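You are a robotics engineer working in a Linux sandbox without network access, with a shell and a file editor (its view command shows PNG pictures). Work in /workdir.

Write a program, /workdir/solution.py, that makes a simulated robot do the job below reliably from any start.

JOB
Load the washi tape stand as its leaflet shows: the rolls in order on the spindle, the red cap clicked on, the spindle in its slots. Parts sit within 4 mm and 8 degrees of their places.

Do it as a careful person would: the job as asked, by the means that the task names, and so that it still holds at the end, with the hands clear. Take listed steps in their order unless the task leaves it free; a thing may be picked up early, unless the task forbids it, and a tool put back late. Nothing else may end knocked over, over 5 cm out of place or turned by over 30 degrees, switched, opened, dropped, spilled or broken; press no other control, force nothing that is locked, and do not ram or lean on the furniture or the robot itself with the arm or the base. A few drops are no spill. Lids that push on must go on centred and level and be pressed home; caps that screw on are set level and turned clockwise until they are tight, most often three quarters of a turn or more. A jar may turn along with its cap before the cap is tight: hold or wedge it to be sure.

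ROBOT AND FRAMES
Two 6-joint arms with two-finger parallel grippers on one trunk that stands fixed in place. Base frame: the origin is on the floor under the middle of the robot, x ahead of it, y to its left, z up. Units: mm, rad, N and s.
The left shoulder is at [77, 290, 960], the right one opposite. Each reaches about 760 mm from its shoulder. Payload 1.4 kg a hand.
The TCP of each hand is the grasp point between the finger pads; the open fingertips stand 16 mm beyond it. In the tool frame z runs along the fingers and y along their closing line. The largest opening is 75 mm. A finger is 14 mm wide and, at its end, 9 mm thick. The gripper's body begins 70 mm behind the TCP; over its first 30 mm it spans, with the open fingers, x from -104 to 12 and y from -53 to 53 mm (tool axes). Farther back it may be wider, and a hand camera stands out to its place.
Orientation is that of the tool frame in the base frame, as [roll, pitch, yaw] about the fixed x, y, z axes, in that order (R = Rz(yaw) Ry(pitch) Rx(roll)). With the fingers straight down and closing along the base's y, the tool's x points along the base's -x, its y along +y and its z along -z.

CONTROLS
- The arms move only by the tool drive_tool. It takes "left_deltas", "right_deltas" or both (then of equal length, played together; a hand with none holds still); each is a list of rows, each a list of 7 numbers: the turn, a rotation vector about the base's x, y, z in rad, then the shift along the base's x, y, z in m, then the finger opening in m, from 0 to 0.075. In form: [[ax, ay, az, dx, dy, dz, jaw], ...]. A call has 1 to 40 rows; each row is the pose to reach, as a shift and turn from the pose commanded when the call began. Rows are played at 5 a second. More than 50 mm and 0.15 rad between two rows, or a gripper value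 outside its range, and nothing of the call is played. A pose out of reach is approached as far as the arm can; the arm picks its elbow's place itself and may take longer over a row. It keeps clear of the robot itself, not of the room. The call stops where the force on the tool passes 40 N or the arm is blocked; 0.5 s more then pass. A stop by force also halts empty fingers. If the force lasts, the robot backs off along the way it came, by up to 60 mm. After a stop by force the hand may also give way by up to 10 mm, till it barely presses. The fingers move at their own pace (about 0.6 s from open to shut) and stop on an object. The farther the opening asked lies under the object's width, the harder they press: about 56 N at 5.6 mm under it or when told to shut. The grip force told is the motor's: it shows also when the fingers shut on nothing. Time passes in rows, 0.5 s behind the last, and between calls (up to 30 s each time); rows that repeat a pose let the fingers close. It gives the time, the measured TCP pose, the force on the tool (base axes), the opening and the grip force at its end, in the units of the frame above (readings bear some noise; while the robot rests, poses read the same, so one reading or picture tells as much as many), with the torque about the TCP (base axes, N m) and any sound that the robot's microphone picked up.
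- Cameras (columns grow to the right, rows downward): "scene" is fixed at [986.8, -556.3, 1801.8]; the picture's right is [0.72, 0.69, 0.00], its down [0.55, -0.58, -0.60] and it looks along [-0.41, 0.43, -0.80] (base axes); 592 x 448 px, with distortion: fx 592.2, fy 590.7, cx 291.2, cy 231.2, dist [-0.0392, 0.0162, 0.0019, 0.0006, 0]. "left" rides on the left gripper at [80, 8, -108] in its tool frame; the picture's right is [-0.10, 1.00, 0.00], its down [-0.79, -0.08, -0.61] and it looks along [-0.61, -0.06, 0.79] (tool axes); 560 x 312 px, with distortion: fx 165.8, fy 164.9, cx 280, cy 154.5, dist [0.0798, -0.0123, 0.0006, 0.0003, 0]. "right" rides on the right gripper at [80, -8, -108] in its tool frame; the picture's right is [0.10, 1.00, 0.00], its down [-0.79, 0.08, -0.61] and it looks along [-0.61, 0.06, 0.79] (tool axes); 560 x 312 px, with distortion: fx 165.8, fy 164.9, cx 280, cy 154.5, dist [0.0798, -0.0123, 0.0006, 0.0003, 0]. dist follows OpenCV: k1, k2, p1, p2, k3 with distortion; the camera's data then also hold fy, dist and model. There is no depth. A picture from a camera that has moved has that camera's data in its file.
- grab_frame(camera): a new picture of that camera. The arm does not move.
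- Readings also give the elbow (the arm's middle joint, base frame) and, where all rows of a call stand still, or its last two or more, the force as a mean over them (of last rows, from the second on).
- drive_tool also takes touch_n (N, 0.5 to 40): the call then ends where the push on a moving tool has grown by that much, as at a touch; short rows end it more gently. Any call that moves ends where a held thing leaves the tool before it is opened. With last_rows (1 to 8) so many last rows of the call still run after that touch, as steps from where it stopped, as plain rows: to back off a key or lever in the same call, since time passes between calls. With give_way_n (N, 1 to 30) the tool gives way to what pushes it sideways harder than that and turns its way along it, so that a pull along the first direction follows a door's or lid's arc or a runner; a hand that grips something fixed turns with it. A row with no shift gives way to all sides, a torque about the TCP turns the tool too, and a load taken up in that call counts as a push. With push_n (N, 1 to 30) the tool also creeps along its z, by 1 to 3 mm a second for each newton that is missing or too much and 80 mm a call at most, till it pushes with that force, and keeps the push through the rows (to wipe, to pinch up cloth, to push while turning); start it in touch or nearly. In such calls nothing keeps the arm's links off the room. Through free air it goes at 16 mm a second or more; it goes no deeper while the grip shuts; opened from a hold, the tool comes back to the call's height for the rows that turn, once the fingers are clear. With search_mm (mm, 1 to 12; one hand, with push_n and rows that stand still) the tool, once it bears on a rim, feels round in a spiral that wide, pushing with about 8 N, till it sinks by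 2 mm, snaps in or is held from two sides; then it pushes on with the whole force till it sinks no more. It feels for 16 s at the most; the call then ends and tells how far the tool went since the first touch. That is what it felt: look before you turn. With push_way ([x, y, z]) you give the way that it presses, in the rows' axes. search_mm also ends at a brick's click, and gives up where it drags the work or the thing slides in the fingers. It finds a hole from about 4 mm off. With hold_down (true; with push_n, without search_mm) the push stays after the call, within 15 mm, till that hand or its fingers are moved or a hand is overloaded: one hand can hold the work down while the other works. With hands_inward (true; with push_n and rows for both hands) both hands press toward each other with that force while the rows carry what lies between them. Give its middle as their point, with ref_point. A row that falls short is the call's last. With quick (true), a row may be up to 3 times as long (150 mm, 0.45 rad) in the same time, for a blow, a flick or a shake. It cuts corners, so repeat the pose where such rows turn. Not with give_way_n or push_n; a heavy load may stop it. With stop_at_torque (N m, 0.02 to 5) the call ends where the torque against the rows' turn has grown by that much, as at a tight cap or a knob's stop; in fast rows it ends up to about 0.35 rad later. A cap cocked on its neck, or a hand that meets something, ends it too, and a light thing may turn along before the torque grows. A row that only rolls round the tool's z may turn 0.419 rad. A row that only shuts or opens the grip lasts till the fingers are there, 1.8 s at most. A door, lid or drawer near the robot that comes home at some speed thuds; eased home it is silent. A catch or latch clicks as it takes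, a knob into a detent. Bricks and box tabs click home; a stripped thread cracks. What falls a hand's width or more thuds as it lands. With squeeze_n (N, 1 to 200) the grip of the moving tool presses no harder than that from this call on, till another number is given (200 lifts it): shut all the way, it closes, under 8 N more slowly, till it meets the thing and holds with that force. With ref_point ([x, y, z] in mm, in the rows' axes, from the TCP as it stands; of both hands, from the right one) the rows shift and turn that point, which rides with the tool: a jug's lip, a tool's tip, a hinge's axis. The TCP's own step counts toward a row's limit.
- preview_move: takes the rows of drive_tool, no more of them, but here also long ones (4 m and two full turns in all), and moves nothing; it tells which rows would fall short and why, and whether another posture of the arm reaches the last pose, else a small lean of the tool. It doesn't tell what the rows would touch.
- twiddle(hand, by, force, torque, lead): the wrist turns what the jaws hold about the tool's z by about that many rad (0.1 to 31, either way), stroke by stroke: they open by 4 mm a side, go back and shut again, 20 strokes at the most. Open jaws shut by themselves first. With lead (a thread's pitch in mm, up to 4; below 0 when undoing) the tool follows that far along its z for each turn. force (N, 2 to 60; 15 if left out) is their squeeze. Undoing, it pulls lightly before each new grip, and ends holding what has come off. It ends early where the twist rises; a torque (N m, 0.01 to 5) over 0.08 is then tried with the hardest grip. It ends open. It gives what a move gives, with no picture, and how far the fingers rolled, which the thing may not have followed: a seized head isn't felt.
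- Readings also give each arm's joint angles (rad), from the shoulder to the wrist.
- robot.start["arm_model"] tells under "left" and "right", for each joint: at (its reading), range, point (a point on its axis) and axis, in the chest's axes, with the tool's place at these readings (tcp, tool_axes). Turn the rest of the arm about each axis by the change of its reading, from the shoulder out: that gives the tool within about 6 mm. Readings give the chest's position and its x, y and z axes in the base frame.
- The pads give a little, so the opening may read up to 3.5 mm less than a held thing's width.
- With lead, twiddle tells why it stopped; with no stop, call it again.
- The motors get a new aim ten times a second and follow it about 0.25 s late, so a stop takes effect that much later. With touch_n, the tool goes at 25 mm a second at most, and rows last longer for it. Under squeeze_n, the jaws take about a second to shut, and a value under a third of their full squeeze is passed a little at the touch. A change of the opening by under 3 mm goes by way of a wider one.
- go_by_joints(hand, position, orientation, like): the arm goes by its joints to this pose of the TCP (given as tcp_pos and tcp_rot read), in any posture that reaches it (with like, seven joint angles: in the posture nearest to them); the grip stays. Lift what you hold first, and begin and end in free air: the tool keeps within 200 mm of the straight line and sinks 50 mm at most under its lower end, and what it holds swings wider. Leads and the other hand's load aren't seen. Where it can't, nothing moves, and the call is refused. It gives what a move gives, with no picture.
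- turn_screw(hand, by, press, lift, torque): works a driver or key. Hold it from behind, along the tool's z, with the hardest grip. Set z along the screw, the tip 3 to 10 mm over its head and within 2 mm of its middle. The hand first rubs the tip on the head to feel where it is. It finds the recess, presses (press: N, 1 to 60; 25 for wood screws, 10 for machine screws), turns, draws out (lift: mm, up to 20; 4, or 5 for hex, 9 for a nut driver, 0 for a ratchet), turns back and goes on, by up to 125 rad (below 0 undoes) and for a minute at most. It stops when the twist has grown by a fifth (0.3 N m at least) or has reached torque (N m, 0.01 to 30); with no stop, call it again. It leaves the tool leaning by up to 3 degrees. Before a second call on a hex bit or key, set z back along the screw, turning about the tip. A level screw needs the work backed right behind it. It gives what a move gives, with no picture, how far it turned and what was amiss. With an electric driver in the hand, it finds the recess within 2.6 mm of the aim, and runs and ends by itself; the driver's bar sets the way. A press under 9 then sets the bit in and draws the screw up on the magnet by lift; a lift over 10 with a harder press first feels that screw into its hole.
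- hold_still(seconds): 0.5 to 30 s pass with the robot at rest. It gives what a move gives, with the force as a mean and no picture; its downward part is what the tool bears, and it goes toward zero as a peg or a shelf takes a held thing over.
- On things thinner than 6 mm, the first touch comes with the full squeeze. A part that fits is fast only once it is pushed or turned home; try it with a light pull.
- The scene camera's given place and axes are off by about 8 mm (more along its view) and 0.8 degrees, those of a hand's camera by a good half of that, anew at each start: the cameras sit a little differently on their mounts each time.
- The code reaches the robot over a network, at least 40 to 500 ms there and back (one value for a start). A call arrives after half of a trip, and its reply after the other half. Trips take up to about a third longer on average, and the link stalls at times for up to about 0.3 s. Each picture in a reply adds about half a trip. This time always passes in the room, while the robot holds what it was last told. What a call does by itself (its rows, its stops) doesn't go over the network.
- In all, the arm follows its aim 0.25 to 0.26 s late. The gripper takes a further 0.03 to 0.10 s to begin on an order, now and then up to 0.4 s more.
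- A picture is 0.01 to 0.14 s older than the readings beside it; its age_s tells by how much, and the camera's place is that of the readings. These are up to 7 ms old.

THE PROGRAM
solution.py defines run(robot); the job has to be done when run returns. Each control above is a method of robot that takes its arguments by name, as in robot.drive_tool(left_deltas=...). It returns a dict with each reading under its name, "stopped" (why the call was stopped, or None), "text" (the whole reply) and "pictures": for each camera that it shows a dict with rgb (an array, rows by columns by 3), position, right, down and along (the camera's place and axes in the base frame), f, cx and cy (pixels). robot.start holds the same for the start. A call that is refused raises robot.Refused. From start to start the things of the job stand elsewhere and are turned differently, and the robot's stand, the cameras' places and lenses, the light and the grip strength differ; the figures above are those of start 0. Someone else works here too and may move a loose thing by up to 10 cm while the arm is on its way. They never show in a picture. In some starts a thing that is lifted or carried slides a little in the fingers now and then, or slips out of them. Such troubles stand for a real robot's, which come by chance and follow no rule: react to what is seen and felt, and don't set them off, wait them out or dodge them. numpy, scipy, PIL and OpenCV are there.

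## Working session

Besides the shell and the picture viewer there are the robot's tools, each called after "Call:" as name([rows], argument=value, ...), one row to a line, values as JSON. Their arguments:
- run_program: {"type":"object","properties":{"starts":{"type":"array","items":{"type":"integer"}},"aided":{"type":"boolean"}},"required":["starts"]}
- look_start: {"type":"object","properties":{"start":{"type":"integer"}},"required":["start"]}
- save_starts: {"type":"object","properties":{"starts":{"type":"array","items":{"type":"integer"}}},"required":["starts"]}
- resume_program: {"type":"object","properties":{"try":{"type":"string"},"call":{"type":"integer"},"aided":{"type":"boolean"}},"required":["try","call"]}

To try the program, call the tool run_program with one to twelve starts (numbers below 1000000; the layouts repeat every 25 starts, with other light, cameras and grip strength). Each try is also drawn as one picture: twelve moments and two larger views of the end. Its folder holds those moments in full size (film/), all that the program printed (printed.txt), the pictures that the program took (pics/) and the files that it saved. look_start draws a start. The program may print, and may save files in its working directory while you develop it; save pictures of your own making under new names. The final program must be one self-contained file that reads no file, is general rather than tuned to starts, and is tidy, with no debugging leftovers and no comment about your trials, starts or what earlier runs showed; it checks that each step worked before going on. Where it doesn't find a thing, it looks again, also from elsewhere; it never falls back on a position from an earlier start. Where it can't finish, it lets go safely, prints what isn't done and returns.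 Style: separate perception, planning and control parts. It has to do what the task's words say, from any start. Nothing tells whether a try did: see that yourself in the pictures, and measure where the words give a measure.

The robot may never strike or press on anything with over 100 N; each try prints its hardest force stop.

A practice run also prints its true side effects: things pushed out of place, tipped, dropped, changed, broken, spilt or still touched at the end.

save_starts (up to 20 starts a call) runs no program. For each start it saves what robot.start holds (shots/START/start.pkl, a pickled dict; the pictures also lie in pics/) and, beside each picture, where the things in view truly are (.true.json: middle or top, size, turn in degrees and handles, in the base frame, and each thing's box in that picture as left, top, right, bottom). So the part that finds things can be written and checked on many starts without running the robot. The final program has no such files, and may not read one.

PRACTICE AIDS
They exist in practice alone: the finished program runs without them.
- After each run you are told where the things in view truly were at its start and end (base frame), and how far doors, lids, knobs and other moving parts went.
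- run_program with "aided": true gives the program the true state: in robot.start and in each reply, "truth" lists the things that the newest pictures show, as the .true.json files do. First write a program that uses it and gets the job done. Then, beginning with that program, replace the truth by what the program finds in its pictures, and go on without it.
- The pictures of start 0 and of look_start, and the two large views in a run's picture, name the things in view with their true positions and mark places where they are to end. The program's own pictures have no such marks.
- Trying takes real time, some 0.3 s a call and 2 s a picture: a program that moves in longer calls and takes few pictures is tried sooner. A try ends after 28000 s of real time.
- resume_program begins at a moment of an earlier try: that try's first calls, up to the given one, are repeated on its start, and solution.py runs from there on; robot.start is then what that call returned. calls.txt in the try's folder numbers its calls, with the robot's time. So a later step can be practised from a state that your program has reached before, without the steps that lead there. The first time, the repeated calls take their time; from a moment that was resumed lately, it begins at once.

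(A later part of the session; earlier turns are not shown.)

```bash
cd /workdir; ls; cat build.sh; wc -l src/*.py; awk 'length>100 {print FILENAME": "FNR": "length}' src/*.py
```

```text
build.sh
dev
pics
runs
shots
solution.py
src
src_bak1
src_bak2
src_bak3
src_bak4
src_bak5
src_bak6
src_bak7
start0
#!/bin/sh
# ./build.sh dev  -> with logging wrapper ; ./build.sh faults "{layout:[(kind,part,..)]}" ; ./build.sh -> clean final program
cd /workdir && cat src/*.py > solution.py
[ -n "$1" ] && cat dev/wrap.py >> solution.py
[ "$1" = faults ] && cat dev/faults.py dev/layouts.txt >> solution.py && echo "_PLAN=$2" >> solution.py
python3 -c "compile(open('solution.py').read(),'s','exec')" && wc -l solution.py
   218 src/00_geometry.py
   218 src/10_models.py
   331 src/20_vision.py
   525 src/30_tracker.py
   487 src/40_planning.py
   191 src/50_control.py
   399 src/60_job.py
  2369 total
src/10_models.py: 73: 101
src/10_models.py: 80: 101
src/20_vision.py: 34: 115
src/20_vision.py: 258: 101
src/30_tracker.py: 258: 102
src/30_tracker.py: 260: 102
src/30_tracker.py: 298: 101
src/30_tracker.py: 305: 101
src/30_tracker.py: 308: 107
src/30_tracker.py: 325: 104
src/30_tracker.py: 330: 104
src/30_tracker.py: 353: 101
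src/30_tracker.py: 385: 106
src/30_tracker.py: 486: 112
src/40_planning.py: 49: 105
src/40_planning.py: 73: 108
src/40_planning.py: 97: 101
src/40_planning.py: 115: 101
src/40_planning.py: 130: 104
src/40_planning.py: 156: 102
src/40_planning.py: 172: 104
src/40_planning.py: 174: 103
src/40_planning.py: 198: 106
src/40_planning.py: 206: 103
src/40_planning.py: 243: 102
src/40_planning.py: 247: 102
src/40_planning.py: 283: 103
src/40_planning.py: 287: 105
src/40_planning.py: 295: 102
src/40_planning.py: 328: 101
src/40_planning.py: 374: 103
src/40_planning.py: 390: 112
src/40_planning.py: 395: 103
src/40_planning.py: 442: 107
src/40_planning.py: 470: 103
src/50_control.py: 71: 101
src/50_control.py: 156: 103
src/50_control.py: 172: 101
src/60_job.py: 323: 105
```

```bash
cd /workdir; cp -r src src_bak8; cat src/00_geometry.py src/10_models.py
```

```text
"""Load the washi tape stand: four rolls and the cap on the spindle, the spindle in the slots.

Parts of this file: geometry, perception, planning, control, the job.
Lengths are in mm and angles in rad. A pose is a 4 x 4 matrix; a twist is a shift
followed by a rotation vector, both in the axes of the pose that it changes.
"""
import contextlib
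import copy
import itertools

import cv2
import numpy as np
from scipy.spatial import ConvexHull
from scipy.spatial.transform import Rotation

# ======================================================================================
# Geometry
# ======================================================================================

X, Y, UP = np.eye(3)
TABLE_Z = 730.0
DEG = np.pi / 180


def unit(v):
    return v / np.maximum(np.linalg.norm(v, axis=-1, keepdims=True), 1e-12)


def skew(v):
    return np.array([[0, -v[2], v[1]], [v[2], 0, -v[0]], [-v[1], v[0], 0]])


def turn(rotvec):
    return cv2.Rodrigues(np.array(rotvec, float))[0]


def turns(axis, angles):
    """A stack of rotations about one axis."""
    cross, angles = skew(axis), np.asarray(angles, float)[..., None, None]
    return np.eye(3) + np.sin(angles) * cross + (1 - np.cos(angles)) * cross @ cross


def rotvec_of(rotation):
    flat = Rotation.from_matrix(rotation.reshape(-1, 3, 3)).as_rotvec()
    return flat.reshape(rotation.shape[:-1])


def rigid(position=(0, 0, 0), rotation=np.eye(3)):
    stack = np.broadcast_shapes(np.shape(position)[:-1], np.shape(rotation)[:-2])
    pose = np.zeros(stack + (4, 4))
    pose[..., :3, :3], pose[..., :3, 3], pose[..., 3, 3] = rotation, position, 1
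    return pose


def inverse(pose):
    back = pose[..., :3, :3].swapaxes(-1, -2)
    return rigid(-(back @ pose[..., :3, 3:])[..., 0], back)


def carry(pose, points):
    """A point, or a list of points, moved by a pose or by each of a stack of poses."""
    points = np.asarray(points, float)
    origin = pose[..., :3, 3] if points.ndim == 1 else pose[..., None, :3, 3]
    return points @ pose[..., :3, :3].swapaxes(-1, -2) + origin


def nudge(pose, twist):
    return pose @ rigid(twist[:3], turn(twist[3:]))


def twist_between(a, b):
    step = inverse(a) @ b
    return np.r_[step[:3, 3], rotvec_of(step[:3, :3])]


def adjoint(pose):
    rotation = pose[:3, :3]
    return np.block([[rotation, skew(pose[:3, 3]) @ rotation], [np.zeros((3, 3)), rotation]])


def shifted(pose, shift):
    return rigid(pose[..., :3, 3] + shift, pose[..., :3, :3])


def on_table(x, y, yaw=0.0):
    return rigid((x, y, TABLE_Z), turn(yaw * UP))


def swing(a, b):
    """The smallest rotation that takes direction a to direction b."""
    axis = np.cross(a, b)
    if np.linalg.norm(axis) < 1e-9:
        axis = 1e-9 * np.cross(a, np.eye(3)[np.abs(a).argmin()])
    return turn(unit(axis) * np.arctan2(np.linalg.norm(axis), a @ b))


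def angle_between(a, b):
    return np.arccos(np.clip(unit(a) @ unit(b), -1, 1))


def box_corners(xs, ys, zs):
    return np.array(list(itertools.product(xs, ys, zs)), float)


def ring(radius, z, count):
    angles = np.arange(count) * 2 * np.pi / count
    return np.column_stack([radius * np.cos(angles), radius * np.sin(angles), np.full(count, z)])


class Convex:
    """The convex hull of some corners."""

    def __init__(self, corners):
        self.corners = np.array(corners, float)
        self.hull = ConvexHull(self.corners)
        planes = self.hull.equations
        self.planes = planes[np.unique(planes.round(4), axis=0, return_index=True)[1]]

    def crossing(self, origin, rays):
        """How far along each ray it enters and leaves; it misses where that is out of order."""
        slope = self.planes[:, :3] @ rays.T
        slope[np.abs(slope) < 1e-9] = 1e-9
        reach = -(self.planes[:, :3] @ origin + self.planes[:, 3])[:, None] / slope
        return (np.where(slope < 0, reach, 0).max(axis=0),
                np.where(slope > 0, reach, np.inf).min(axis=0))

    def distance(self, points):
        """A lower bound of each point's distance; negative inside."""
        return (points @ self.planes[:, :3].T + self.planes[:, 3]).max(axis=-1)

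    def skin(self, spacing):
        """Points that cover the surface."""
        points = []
        for triangle in self.corners[self.hull.simplices]:
            n = int(np.ceil(np.linalg.norm(triangle - triangle[[1, 2, 0]], axis=1).max() / spacing))
            shares = [(i, j, n - i - j) for i in range(n + 1) for j in range(n + 1 - i)]
            points.append(np.array(shares) @ triangle / n)
        points = np.vstack([self.corners] + points)
        keep = np.unique((points / (0.8 * spacing)).round(), axis=0, return_index=True)[1]
        return points[np.union1d(keep, np.arange(len(self.corners)))]


class Shape:
    """Convex pieces, each with an optional cut-out, and the edges that can form an outline."""

    def __init__(self, pieces, lines=(), barrels=(), hollow=False):
        self.pieces = pieces
        self.barrels = barrels
        self.hollow = hollow
        self.corners = np.vstack([solid.corners for solid, _ in pieces])
        self.middle = (self.corners.min(axis=0) + self.corners.max(axis=0)) / 2
        self.radius = np.linalg.norm(self.corners - self.middle, axis=1).max()
        self.lines = [self._sample(line) for line in lines]

    @staticmethod
    def _sample(line, spacing=2.5):
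        """Points along a polyline, and the piece of line that each stands for."""
        points, steps = [], []
        for a, b in zip(line[:-1], line[1:]):
            n = max(1, round(np.linalg.norm(b - a) / spacing))
            points.append(a + (np.arange(n)[:, None] + 0.5) / n * (b - a))
            steps.append(np.tile((b - a) / n, (n, 1)))
        return np.vstack(points), np.vstack(steps)

    def edges(self, eye):
        """The sampled edges, with the flanks of round parts as they are seen from eye."""
        samples = list(self.lines)
        for radius, low, high in self.barrels:
            opening = np.arccos(min(1.0, radius / max(np.hypot(eye[0], eye[1]), 1e-6)))
            for angle in np.arctan2(eye[1], eye[0]) + np.array([-opening, opening]):
                x, y = radius * np.cos(angle), radius * np.sin(angle)
                samples.append(self._sample(np.array([[x, y, low], [x, y, high]])))
        return np.vstack([s[0] for s in samples]), np.vstack([s[1] for s in samples])

    def trace(self, origin, rays):
        """The depth along each ray, and whether it meets the shape's own colour there."""
        depth = np.full(len(rays), np.inf)
        coloured = np.zeros(len(rays), bool)
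        for solid, cut in self.pieces:
            near, far = solid.crossing(origin, rays)
            through = np.zeros(len(rays), bool)
            if cut is not None:
                cut_near, cut_far = cut.crossing(origin, rays)
                through = (cut_near <= near) & (near < cut_far)
                near = np.where(through, cut_far, near)
            first = (near < far) & (near < depth)
            depth[first] = near[first]
            coloured[first] = ~(through & self.hollow)[first]
        return depth, coloured

    def distance(self, points):
        return np.min([solid.distance(points) for solid, _ in self.pieces], axis=0)


def closed(points):
    return np.vstack([points, points[:1]])


def turned_shape(steps, bore=None):
    """A round part about its z axis, from steps of (radius, low, high, chamfer at the top)."""
    pieces, lines, barrels = [], [], []
    cut = None
    if bore:
        top = steps[-1][2]
        cut = Convex(np.vstack([ring(bore, -1, 24), ring(bore, top + 1, 24)]))
        lines += [closed(ring(bore, z, 40)) for z in (0, top)]
    for radius, low, high, chamfer in steps:
        rims = [(radius, low), (radius, high - chamfer)]
        if chamfer:
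            rims.append((radius - chamfer, high))
        pieces.append((Convex(np.vstack([ring(r, z, 24) for r, z in rims])), cut))
        lines += [closed(ring(r, z, 48)) for r, z in rims]
        barrels.append((radius, low, high - chamfer))
    return Shape(pieces, lines, barrels, hollow=bool(bore))


def solid_shape(*corner_sets):
    return Shape([(Convex(corners), None) for corners in corner_sets])


# ======================================================================================
# Models: the kit and the robot
# ======================================================================================

LEAFLET_ORDER = ("yellow", "teal", "pink", "blue")
STACK = (*LEAFLET_ORDER, "cap")
ROLL_RADIUS = {"yellow": 23.75, "teal": 25.75, "pink": 22.85, "blue": 24.9}
ROLL_HEIGHT = {"yellow": 14.8, "teal": 24.8, "pink": 14.8, "blue": 19.7}
CORE_RADIUS = 17.15
JOURNAL_RADIUS, FLANGE_RADIUS, PEG_RADIUS = 14.0, 20.0, 6.8
FLANGE_TOP, BARREL_TOP, PEG_TOP = 17.0, 94.5, 107.0
CAP_FLANGE, CAP_HEIGHT = 4.0, 18.0
BETWEEN_FLANGES = 55.7
END_PLAY = 2.6
SLOT_RADIUS, SLOT_CENTRE, STAND_TOP = 15.0, 46.0, 61.8


def stand_shape():
    """A base and two slotted uprights; the slots' axis is the x axis."""
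    length, width, base = 57.6, 39.9, 14.0
    rim = np.array([(length, width), (-length, width), (-length, -width), (length, -width)])
    pieces = [(Convex(box_corners((-length, length), (-width, width), (0, base))), None)]
    lines = [closed(np.column_stack([rim, np.full(4, z)])) for z in (0, base)]
    lines += [np.array([(x, y, 0), (x, y, base)]) for x, y in rim]
    slot = [(SLOT_RADIUS * np.cos(a), SLOT_CENTRE - SLOT_RADIUS * np.sin(a))
            for a in np.linspace(0, np.pi, 13)]
    horn = [(32, base), (24, STAND_TOP), (19, STAND_TOP), (SLOT_RADIUS, 57)]
    face = horn + slot + [(-y, z) for y, z in horn[::-1]]
    notch = slot + [(y, STAND_TOP + 1) for y in (-SLOT_RADIUS, SLOT_RADIUS)]

    def slab(profile, xs):
        return np.array([(x, y, z) for x in xs for y, z in profile], float)

    for side in (-1, 1):
        xs = (45.0 * side, 54.7 * side)
        pieces.append((Convex(slab(face, xs)), Convex(slab(notch, (44 * side, 56 * side)))))
        lines += [slab(face, [x]) for x in xs] + [slab([face[i]], xs) for i in (1, -2)]
    return Shape(pieces, lines)


SHAPES = {
    "stand": stand_shape(),
    "spindle": turned_shape([(JOURNAL_RADIUS, 0, 14, 0), (FLANGE_RADIUS, 14, FLANGE_TOP, 0),
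                             (JOURNAL_RADIUS, FLANGE_TOP, BARREL_TOP, 2),
                             (PEG_RADIUS, BARREL_TOP, PEG_TOP, 1.7)]),
    "cap": turned_shape([(FLANGE_RADIUS, 0, CAP_FLANGE, 0),
                         (JOURNAL_RADIUS, CAP_FLANGE, CAP_HEIGHT, 0)]),
    **{name: turned_shape([(ROLL_RADIUS[name], 0, ROLL_HEIGHT[name], 0)], bore=CORE_RADIUS)
       for name in LEAFLET_ORDER},
}


def seat_height(name):
    """Where a part's underside belongs on the spindle."""
    if name == "cap":
        return BARREL_TOP
    return FLANGE_TOP + sum(ROLL_HEIGHT[n] + 0.2 for n in LEAFLET_ORDER[:LEAFLET_ORDER.index(name)])


def on_side(height, sag):
    return rigid(height * UP, turn((np.pi / 2 + sag * DEG) * Y))


def upside_down(name):
    """The pose of a roll or the cap that is turned over where it stands."""
    return rigid(2 * SHAPES[name].middle[2] * UP, turn(np.pi * X))


# The two ways round that the spindle can lie in the stand.
SLOT_POSES = [rigid(rotation=turn(heading * UP))
              @ shifted(on_side(SLOT_CENTRE - SLOT_RADIUS + JOURNAL_RADIUS, 0), -BETWEEN_FLANGES * X)
              for heading in (0, np.pi)]

# How each part can rest on the table, the usual way first, and at how many headings to try it.
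RESTS = {
    "stand": [(np.eye(4), np.arange(0, 180, 20))],
    "spindle": [(np.eye(4), [0]), (on_side(21.3, 4.5), np.arange(0, 360, 20))],
    "cap": [(np.eye(4), [0]), (upside_down("cap"), [0]), (on_side(19.7, 23), np.arange(0, 360, 30))],
    **{name: [(np.eye(4), [0]), (on_side(ROLL_RADIUS[name], 0), np.arange(0, 180, 20))]
       for name in LEAFLET_ORDER},
}

HANDS = ("left", "right")
FULL_OPENING = 75.0
PAD = np.array([1.0, 0.0, 10.0])
FINGERTIP = np.array([0.0, 0.0, 16.0])
FINGER_SECTIONS = np.array([
    # z, x from, x to, y inside, y outside
    [16, -5.1, 5.3, 0.0, 2.5],
    [9, -11.0, 6.4, -0.2, 3.1],
    [0, -18.8, 6.2, -0.1, 4.7],
    [-15, -32.4, 7.4, 0.8, 6.8],
    [-35, -50.1, 7.1, 2.0, 15.6],
    [-52, -72.2, 7.5, 3.6, 22.2],
])


def other_hand(hand):
    return HANDS[1 - HANDS.index(hand)]


def finger_sections(side, opening):
    return [box_corners((x0, x1), side * (opening / 2 + np.array([y0, y1])), (z,))
            for z, x0, x1, y0, y1 in FINGER_SECTIONS]


def finger_shape(side, opening):
    sections = finger_sections(side, opening)
    pieces = [(Convex(np.vstack(pair)), None) for pair in zip(sections, sections[1:])]
    ridges = [np.array([section[i] for section in sections[:5]]) for i in range(4)]
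    return Shape(pieces, ridges + [closed(sections[0][[0, 1, 3, 2]])])


def finger_bulk(side, opening):
    """What a finger can touch with: its blade, its tip and its carriage."""
    sections = finger_sections(side, opening)
    ys = side * (opening / 2 + np.array([0, 9, 22]))
    return [np.vstack(sections[:4] + [box_corners((-7, 7), ys[:2], (16, -15))]),
            np.vstack(sections[3:]), box_corners((-92, 8), ys[::2], (-54, -68))]


PALM = box_corners((-104, 12), (-53, 53), (-64, -100))
WRIST = np.vstack([ring(36, z, 10) for z in (-100, -200)]) + (-44, 0, 0)
CAMERA_HOUSING = box_corners((-13, 13), (-13, 13), (-24, 1))
CAMERA_ROD = box_corners((-10, 80), (-12, 12), (-112, -130))
LINK_RADIUS = 48.0


def limb(a, b, radius):
    """Corners of a prism round a link from a to b."""
    along = unit(b - a)
    rim = ring(radius, 0, 6) @ swing(UP, along).T
    return np.vstack([rim + a - 0.7 * radius * along, rim + b + 0.7 * radius * along])


def pose_from_reading(reply, hand):
    rotation = Rotation.from_euler("xyz", reply[hand + "_tcp_rot"]).as_matrix()
    return rigid(reply[hand + "_tcp_pos"], rotation)


class Chain:
    """The kinematics of one arm, from the robot's arm model. Works on stacks of postures.

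    The elbow is kept bent: near the straight arm the tool can't be steered finely."""

    LEAST_ELBOW_BEND = 0.46

    def __init__(self, start, hand):
        model = start["arm_model"][hand]
        chest = rigid(start["chest position"], np.array(start["chest axes"]).T)
        limits = np.array(model["range"])
        moving = limits[:, 1] > limits[:, 0]
        self.hand, self.moving = hand, moving
        self.low, self.high = limits[moving].T
        self.low[2] = self.LEAST_ELBOW_BEND
        self.rest = np.array(model["at"])[moving]
        self.points = carry(chest, np.array(model["point"])[moving])
        self.axes = unit(np.array(model["axis"])[moving] @ chest[:3, :3].T)
        axes = Rotation.from_matrix(np.array(model["tool_axes"]).T).as_matrix()
        self.rest_tool = chest @ rigid(model["tcp"], axes)
        self.base = self.points[0]

    def layout(self, joints):
        """The tool's pose, and a point on each joint's axis with that axis."""
        change = np.asarray(joints) - self.rest
        motion = np.tile(np.eye(4), change.shape[:-1] + (1, 1))
        points, axes = [], []
        for i, (point, axis) in enumerate(zip(self.points, self.axes)):
            points.append(carry(motion, point))
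            axes.append(motion[..., :3, :3] @ axis)
            rotation = turns(axis, change[..., i])
            motion = motion @ rigid(point - rotation @ point, rotation)
        return motion @ self.rest_tool, np.stack(points, axis=-2), np.stack(axes, axis=-2)

    def tool(self, joints):
        return self.layout(joints)[0]

    def tool_and_jacobian(self, joints):
        """The tool's pose, and its shift and turn in base axes for each joint's turn."""
        tool, points, axes = self.layout(joints)
        shifts = np.cross(axes, tool[..., None, :3, 3] - points)
        return tool, np.concatenate([shifts, axes], axis=-1).swapaxes(-1, -2)

    def read(self, reply):
        """The posture that the readings of a reply tell."""
        angles = np.array(reply[self.hand + "_joint angles"])[self.moving]
        return self.solve(pose_from_reading(reply, self.hand), angles)[0]

    def facing(self, positions):
        """An elbow-up posture, hand down, that faces each position."""
        sight, rest = positions - self.base, self.points[3] - self.base
        heading = np.arctan2(sight[..., 1], sight[..., 0]) - np.arctan2(rest[1], rest[0])
        joints = np.tile([0, 0.6, 1.5, 0.6, np.pi / 2, 0], heading.shape + (1,))
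        joints[..., 0] = self.rest[0] + heading * self.axes[0, 2]
        return joints

    def solve(self, poses, seed=None, margin=0.0):
        """The postures that come nearest to these poses, and whether they reach them."""
        if seed is None:
            seed = self.facing(poses[..., :3, 3] - 150 * poses[..., :3, 2])
        joints = np.array(np.broadcast_to(seed, poses.shape[:-2] + (6,)))
        scale = np.array([1, 1, 1, 200, 200, 200])
        for _ in range(24):
            tool, jacobian = self.tool_and_jacobian(joints)
            twist = rotvec_of(poses[..., :3, :3] @ tool[..., :3, :3].swapaxes(-1, -2))
            miss = np.concatenate([poses[..., :3, 3] - tool[..., :3, 3], twist], axis=-1) * scale
            size = np.linalg.norm(miss, axis=-1)
            if size.max() < 0.005:
                break
            jacobian = jacobian * scale[:, None]
            across = jacobian.swapaxes(-1, -2)
            damping = (1 + 20 * size)[..., None, None] * np.eye(6)
            step = np.linalg.solve(across @ jacobian + damping, across @ miss[..., None])[..., 0]
            step /= np.maximum(1, np.abs(step).max(axis=-1, keepdims=True) / 0.5)
            joints = np.clip(joints + step, self.low + margin, self.high - margin)
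        return joints, size < 0.2
```

```bash
cd /workdir; cat src/20_vision.py
```

```text
# ======================================================================================
# Perception: what one picture tells about one thing
# ======================================================================================

class Colour:
    """A colour as hue and saturation in the plane of (log R/G, log G/B), grey at its origin.
    A dark one stands out by its shade too. Blur makes its edges show so many pixels inset."""

    def __init__(self, hue, saturation, spread, shade=0.0, inset=0.0):
        self.hue, self.saturation, self.spread = hue * DEG, saturation, spread * DEG
        self.inset = inset
        red, blue = saturation * np.cos(self.hue), -saturation * np.sin(self.hue)
        rgb = np.exp([red, 0.0, blue])
        self.weights = (unit(rgb - rgb.mean()) + shade / np.sqrt(3)).astype(np.float32)

    def likeness(self, picture, window):
        """For each pixel, from 0 to 1, how well it fits the colour."""
        off = (picture.hue[window] - self.hue + np.pi) % (2 * np.pi) - np.pi
        strength = np.clip((picture.saturation[window] / self.saturation - 0.25) / 0.35, 0, 1)
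        return (strength / (1 + (off / self.spread) ** 4)).astype(np.float32)

    def contrast(self, picture):
        """A one-channel picture in which a thing of this colour is brighter than its ground."""
        return picture.rgb @ self.weights


class Varnished(Colour):
    """A dark brown that pales to a reddish grey where it mirrors the light."""

    def likeness(self, picture, window):
        green, saturation = picture.rgb[window][..., 1], picture.saturation[window]
        pale = np.clip(np.minimum.reduce([(green - 35) / 10, (95 - green) / 15, (0.28 - saturation) / 0.06]), 0, 1)
        return np.maximum(super().likeness(picture, window),
                          pale * Colour(12, 0.14, 28).likeness(picture, window))


class Black:
    """The colour of the fingers."""

    inset = 0.0

    def likeness(self, picture, window):
        return np.clip((85 - picture.rgb[window].max(axis=2)) / 30, 0, 1)

    def contrast(self, picture):
        return -picture.rgb.mean(axis=2)


COLOURS = {
    "stand": Varnished(34, 0.30, 15, shade=-0.3, inset=0.3), "spindle": Colour(58, 0.34, 10),
    "cap": Colour(6, 0.85, 11, inset=0.3), "yellow": Colour(81, 0.68, 10),
    "teal": Colour(178, 0.78, 22), "pink": Colour(-24, 0.35, 16), "blue": Colour(-113, 0.50, 20),
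}
CAP_AGAINST_ROLLS = Colour(6, 0.85, 11, inset=-0.5)
WHOLE = (slice(None), slice(None))


class Picture:
    """A white-balanced picture with its lens."""

    _ray_maps = {}

    def __init__(self, data):
        rgb = np.asarray(data["rgb"], np.float32)
        self.height, self.width = rgb.shape[:2]
        self.focal = np.array([data["f"], data.get("fy", data["f"])])
        self.centre = np.array([data["cx"], data["cy"]])
        self.dist = np.array(data.get("dist", np.zeros(5)), float)
        axes = np.column_stack([data["right"], data["down"], data["along"]])
        self.given_pose = rigid(data["position"], Rotation.from_matrix(axes).as_matrix())

        lit = rgb[rgb.max(axis=2) >= np.percentile(rgb.max(axis=2), 40)] + 4
        self.rgb = rgb / np.median(lit / lit[:, 1:2], axis=0) * (120 / np.median(lit[:, 1]))
        self.rgb = self.rgb.astype(np.float32)
        logs = np.log(cv2.GaussianBlur(self.rgb, (0, 0), 0.6) + 5)
        red, yellow = logs[..., 0] - logs[..., 1], logs[..., 1] - logs[..., 2]
        self.hue, self.saturation = np.arctan2(yellow, red), np.hypot(red, yellow)
        self.rays = self._ray_map()

    def _ray_map(self):
        key = (self.width, self.height, *self.focal, *self.centre, *self.dist)
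        if key not in self._ray_maps:
            pixels = np.dstack(np.meshgrid(np.arange(self.width), np.arange(self.height)))
            flat = (pixels - self.centre) / self.focal
            goal = flat.copy()
            for _ in range(20):
                flat += 0.8 * (goal - self._distort(flat))
            self._ray_maps[key] = unit(np.dstack([flat, np.ones(flat.shape[:2])]))
        return self._ray_maps[key]

    def _distort(self, flat):
        k1, k2, p1, p2, k3 = self.dist
        x, y = flat[..., 0], flat[..., 1]
        r = np.minimum(x * x + y * y, 4.0)
        gain = 1 + r * (k1 + r * (k2 + r * k3))
        return np.stack([x * gain + 2 * p1 * x * y + p2 * (r + 2 * x * x),
                         y * gain + 2 * p2 * x * y + p1 * (r + 2 * y * y)], axis=-1)

    def project(self, points):
        """Pixels of points in the camera's axes; those behind it land far outside."""
        flat = points[..., :2] / np.maximum(points[..., 2:], 1e-3)
        return self._distort(np.clip(flat, -5, 5)) * self.focal + self.centre

    def project_slope(self, points):
        """How the pixels move with the points: n x 2 x 3."""
        pixels = self.project(points)
        return np.stack([(self.project(points + 0.01 * axis) - pixels) / 0.01
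                         for axis in np.eye(3)], axis=-1)

    def contains(self, pixels, border=0):
        size = np.array([self.width, self.height])
        return np.all((pixels >= border) & (pixels <= size - 1 - border), axis=-1)

    def window(self, shape, pose, border=0):
        """The part of the picture that a shape at this pose can cover, as two slices."""
        corners = carry(pose, shape.corners)
        size = np.array([self.width, self.height])
        if corners[:, 2].max() < 5:
            return slice(0, 0), slice(0, 0)
        pixels = self.project(corners)
        low = np.clip(np.floor(pixels.min(axis=0)) - border - 2, 0, size).astype(int)
        high = np.clip(np.ceil(pixels.max(axis=0)) + border + 3, 0, size).astype(int)
        return slice(low[1], high[1]), slice(low[0], high[0])

    def render(self, shape, pose, window):
        """The depth and the coloured pixels of a shape within a window."""
        rays = self.rays[window]
        depth, coloured = shape.trace(inverse(pose)[:3, 3], rays.reshape(-1, 3) @ pose[:3, :3])
        return depth.reshape(rays.shape[:2]), coloured.reshape(rays.shape[:2])

    def cover(self, solids, window):
        """A depth picture of some (shape, pose) pairs, filled in within a window."""
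        depth = np.full((self.height, self.width), np.inf)
        for shape, pose in solids:
            part = tuple(slice(max(a.start, b.start), min(a.stop, b.stop))
                         for a, b in zip(window, self.window(shape, pose)))
            if depth[part].size:
                depth[part] = np.minimum(depth[part], self.render(shape, pose, part)[0])
        return depth


def sample(image, pixels):
    pixels = np.atleast_2d(pixels).astype(np.float32)
    if pixels.ndim == 2:
        return sample(image, pixels[:, None])[:, 0]
    return cv2.remap(image, pixels[..., 0], pixels[..., 1], cv2.INTER_CUBIC,
                     borderMode=cv2.BORDER_REPLICATE)


def outline(picture, shape, pose, cover):
    """The visible border of a shape's colour: points in the shape's axes, their pixels,
    outward normals in the picture, lengths in pixels, and slopes of pixel by point.
    cover is the depth picture of everything else."""
    eye = inverse(pose)[:3, 3]
    points, steps = shape.edges(eye)
    seen = carry(pose, points)
    pixels = picture.project(seen)
    keep = picture.contains(pixels, 3) & (seen[:, 2] > 10)
    points, steps, seen, pixels = points[keep], steps[keep], seen[keep], pixels[keep]
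    slopes = picture.project_slope(seen) @ pose[:3, :3]
    along = np.einsum("nij,nj->ni", slopes, steps)
    normals = unit(np.column_stack([along[:, 1], -along[:, 0]]))

    sight = points - eye
    distance = np.linalg.norm(sight, axis=1)
    across = unit(np.cross(sight, steps))
    across *= np.sign(np.einsum("ni,nij,nj->n", normals, slopes, across))[:, None]
    depth_a, colour_a = shape.trace(eye, unit(sight + 0.15 * across))
    depth_b, colour_b = shape.trace(eye, unit(sight - 0.45 * across))
    depth_c, colour_c = shape.trace(eye, unit(sight - 0.15 * across))
    depth_d, colour_d = shape.trace(eye, unit(sight + 0.45 * across))
    forward = colour_b & ~colour_a & (np.minimum(depth_a, depth_b) > distance - 6)
    backward = colour_d & ~colour_c & (np.minimum(depth_c, depth_d) > distance - 6)
    normals[backward] *= -1
    keep = forward ^ backward
    for offset in (-2, 0, 2):
        column, row = (pixels + offset * normals).round().astype(int).T
        keep &= cover[row, column] > distance - 3
    lengths = np.linalg.norm(along, axis=1)
    return points[keep], pixels[keep], normals[keep], lengths[keep], slopes[keep]


def find_edges(contrast, pixels, normals, reach):
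    """How far along each normal the contrast falls off, and how steeply."""
    offsets = np.arange(-reach - 1, reach + 1.01, 0.25)
    probes = pixels[:, None] + offsets[None, :, None] * normals[:, None]
    beside = normals[:, None, ::-1] * (0.8, -0.8)
    profile = sum(sample(contrast, probes + side * beside) for side in (-1, 0, 1)) / 3
    fall, offsets = (profile[:, :-6] - profile[:, 6:]) / 1.5, offsets[3:-3]
    peaks = (fall[:, 1:-1] >= fall[:, :-2]) & (fall[:, 1:-1] > fall[:, 2:])
    merit = peaks * fall[:, 1:-1] * np.exp(-(offsets[1:-1] / reach) ** 2)
    rows, best = np.arange(len(pixels)), merit.argmax(axis=1) + 1
    before, peak, after = (fall[rows, best + i] for i in (-1, 0, 1))
    between = 0.5 * (before - after) / np.minimum(before - 2 * peak + after, -1e-6)
    found = merit.max(axis=1) > 0
    return np.where(found, offsets[best] + 0.25 * between, 0), np.where(found, peak, 0)


class Match:
    """A shape fitted to a picture, starting from a pose in the camera's axes and its covariance.

    pose is the result. information and gradient tell what the edges say about a twist from it.
    in_view is the share of the shape that nothing known hides, and sight points at the middle
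    of that share. quality runs from 0 to 1."""

    def __init__(self, picture, shape, colour, pose, covariance, solids):
        self.picture, self.shape, self.colour = picture, shape, colour
        self.expected, self.covariance, self.pose = pose, covariance, pose
        self.in_view = self.quality = self.pixels = 0.0
        self.information, self.gradient = np.zeros((6, 6)), np.zeros(6)
        self.sight = middle = carry(pose, shape.middle)
        self.distance = np.linalg.norm(middle)
        if middle[2] < 0.3 * self.distance:
            return
        self.gate = int(min(60, 3 + 3.5 * np.sqrt(np.linalg.eigvalsh(self._pixel_spread()[1])[-1])))
        self.cover = picture.cover(solids, picture.window(shape, pose, self.gate + 8))
        self._judge_colour()

    def _pixel_spread(self):
        """How the shape's middle moves in the picture with a twist, and its covariance there."""
        middle = carry(self.pose, self.shape.middle)
        slope = self.picture.project_slope(middle[None])[0] @ self.pose[:3, :3]
        slope = np.hstack([slope, -slope @ skew(self.shape.middle)])
        return slope, slope @ self.covariance @ slope.T + np.eye(2)

    def _judge_colour(self):
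        """How much more of the colour there is inside the outline than round it."""
        window = self.picture.window(self.shape, self.pose, 6)
        if not self.cover[window].size:
            self.in_view = self.pixels = 0.0
            return 0.0
        depth, coloured = self.picture.render(self.shape, self.pose, window)
        inside = coloured & (self.cover[window] > depth - 2)
        self.pixels = inside.sum()
        framed = self.picture.contains(self.picture.project(carry(self.pose, self.shape.corners)))
        self.in_view = framed.mean() * self.pixels / max(1, coloured.sum())
        if self.pixels < 12:
            return 0.0
        self.sight = self.picture.rays[window][inside].mean(axis=0)
        away = cv2.distanceTransform((~coloured).astype(np.uint8), cv2.DIST_L2, 3)
        around = (away > 1.5) & (away < 6) & np.isinf(self.cover[window])
        likeness = self.colour.likeness(self.picture, window)
        return likeness[inside].mean() - likeness[around].sum() / (around.sum() + 10)

    def slide(self):
        """Move the shape onto the patch of its colour that fits best within the gate."""
        window = self.picture.window(self.shape, self.pose, self.gate)
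        if not self.cover[window].size:
            return 0.0
        depth, coloured = self.picture.render(self.shape, self.pose, window)
        if coloured.sum() < 12:
            return 0.0
        rows, columns = np.nonzero(coloured)
        box = slice(rows.min(), rows.max() + 1), slice(columns.min(), columns.max() + 1)
        front = np.where(coloured, depth, np.median(depth[coloured])) - 2
        evidence = (self.colour.likeness(self.picture, window) - 0.35) * (self.cover[window] > front)
        evidence = np.pad(evidence.astype(np.float32), self.gate)
        evidence = evidence[box[0].start:box[0].stop + 2 * self.gate,
                            box[1].start:box[1].stop + 2 * self.gate]
        scores = cv2.matchTemplate(evidence, coloured[box].astype(np.float32), cv2.TM_CCORR)
        scores /= max(self.pixels, 0.3 * coloured.sum())
        steps = np.arange(-self.gate, self.gate + 1)
        shifts = np.dstack(np.meshgrid(steps, steps))
        tightness = np.linalg.inv(self._pixel_spread()[1])
        scores -= 0.006 * np.einsum("rci,ij,rcj->rc", shifts, tightness, shifts)
        self._shift(shifts.reshape(-1, 2)[scores.argmax()])
        return scores.max()

    def slide_by_edges(self):
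        """Move the shape to where the contrast across its outline is greatest within the gate."""
        _, pixels, normals, _, _ = outline(self.picture, self.shape, self.pose, self.cover)
        contrast = self.colour.contrast(self.picture)
        steps = np.arange(-self.gate, self.gate + 1)
        shifts = np.dstack(np.meshgrid(steps, steps)).reshape(-1, 1, 2)
        fall = (sample(contrast, shifts + pixels - 1.5 * normals)
                - sample(contrast, shifts + pixels + 1.5 * normals))
        self._shift(shifts[np.clip(fall, -40, 40).sum(axis=1).argmax(), 0])

    def _shift(self, shift):
        slope, spread = self._pixel_spread()
        self.pose = nudge(self.pose, self.covariance @ slope.T @ np.linalg.solve(spread, shift))

    def refine(self, reaches=(5, 4, 3, 2, 2)):
        """Fit the outline to the picture's edges."""
        contrast, support = self.colour.contrast(self.picture), 0.0
        for reach in reaches:
            points, pixels, normals, lengths, slopes = outline(
                self.picture, self.shape, self.pose, self.cover)
            if len(points) < 8:
                return self
            offsets, strengths = find_edges(contrast, pixels - self.colour.inset * normals,
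                                            normals, reach)
            sharp = np.clip(strengths / max(np.percentile(strengths, 75), 1e-3), 0, 1) ** 2
            weights = (np.minimum(lengths, 2.5) / 2 * sharp * (strengths > 1.5)
                       / (1 + (4 * offsets / reach) ** 2) ** 2 / 0.4 ** 2)
            support = np.average((strengths > 1.5) & (np.abs(offsets) < 1.0), weights=lengths)
            self._weigh(points, normals, slopes, offsets, weights)
            known = twist_between(self.expected, self.pose)
            gain = self.covariance @ np.linalg.inv(np.eye(6) + self.information @ self.covariance)
            step = gain @ (self.gradient + self.information @ known) - known
            self.pose = nudge(self.pose, step)
            self.gradient = self.gradient - self.information @ step
        self.quality = max(0.0, self._judge_colour()) * support
        return self

    def _weigh(self, points, normals, slopes, offsets, weights):
        """The normal equations, less what a swollen or shifted outline could explain as well."""
        pull = np.einsum("ni,nij->nj", normals, slopes)
        rows = np.column_stack([pull, np.cross(points, pull), np.ones(len(points)), normals])
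        swell = np.hypot(0.15, 0.15 * self.picture.focal[0] / self.distance)
        normal = rows.T @ (rows * weights[:, None])
        normal[6:, 6:] += np.diag(1 / np.array([swell, 0.2, 0.2]) ** 2)
        gradient = rows.T @ (weights * offsets)
        share = normal[:6, 6:] @ np.linalg.inv(normal[6:, 6:])
        self.information = normal[:6, :6] - share @ normal[6:, :6]
        self.gradient = gradient[:6] - share @ gradient[6:]

    def fit(self):
        if self.pixels >= 12:
            self.slide()
            self.refine()
        return self

    def good(self):
        return self.quality > 0.35 and self.in_view > 0.15

    def conspicuous(self):
        """Whether the shape could hardly be overlooked if it were there."""
        return self.in_view > 0.4 and self.pixels > 60
```

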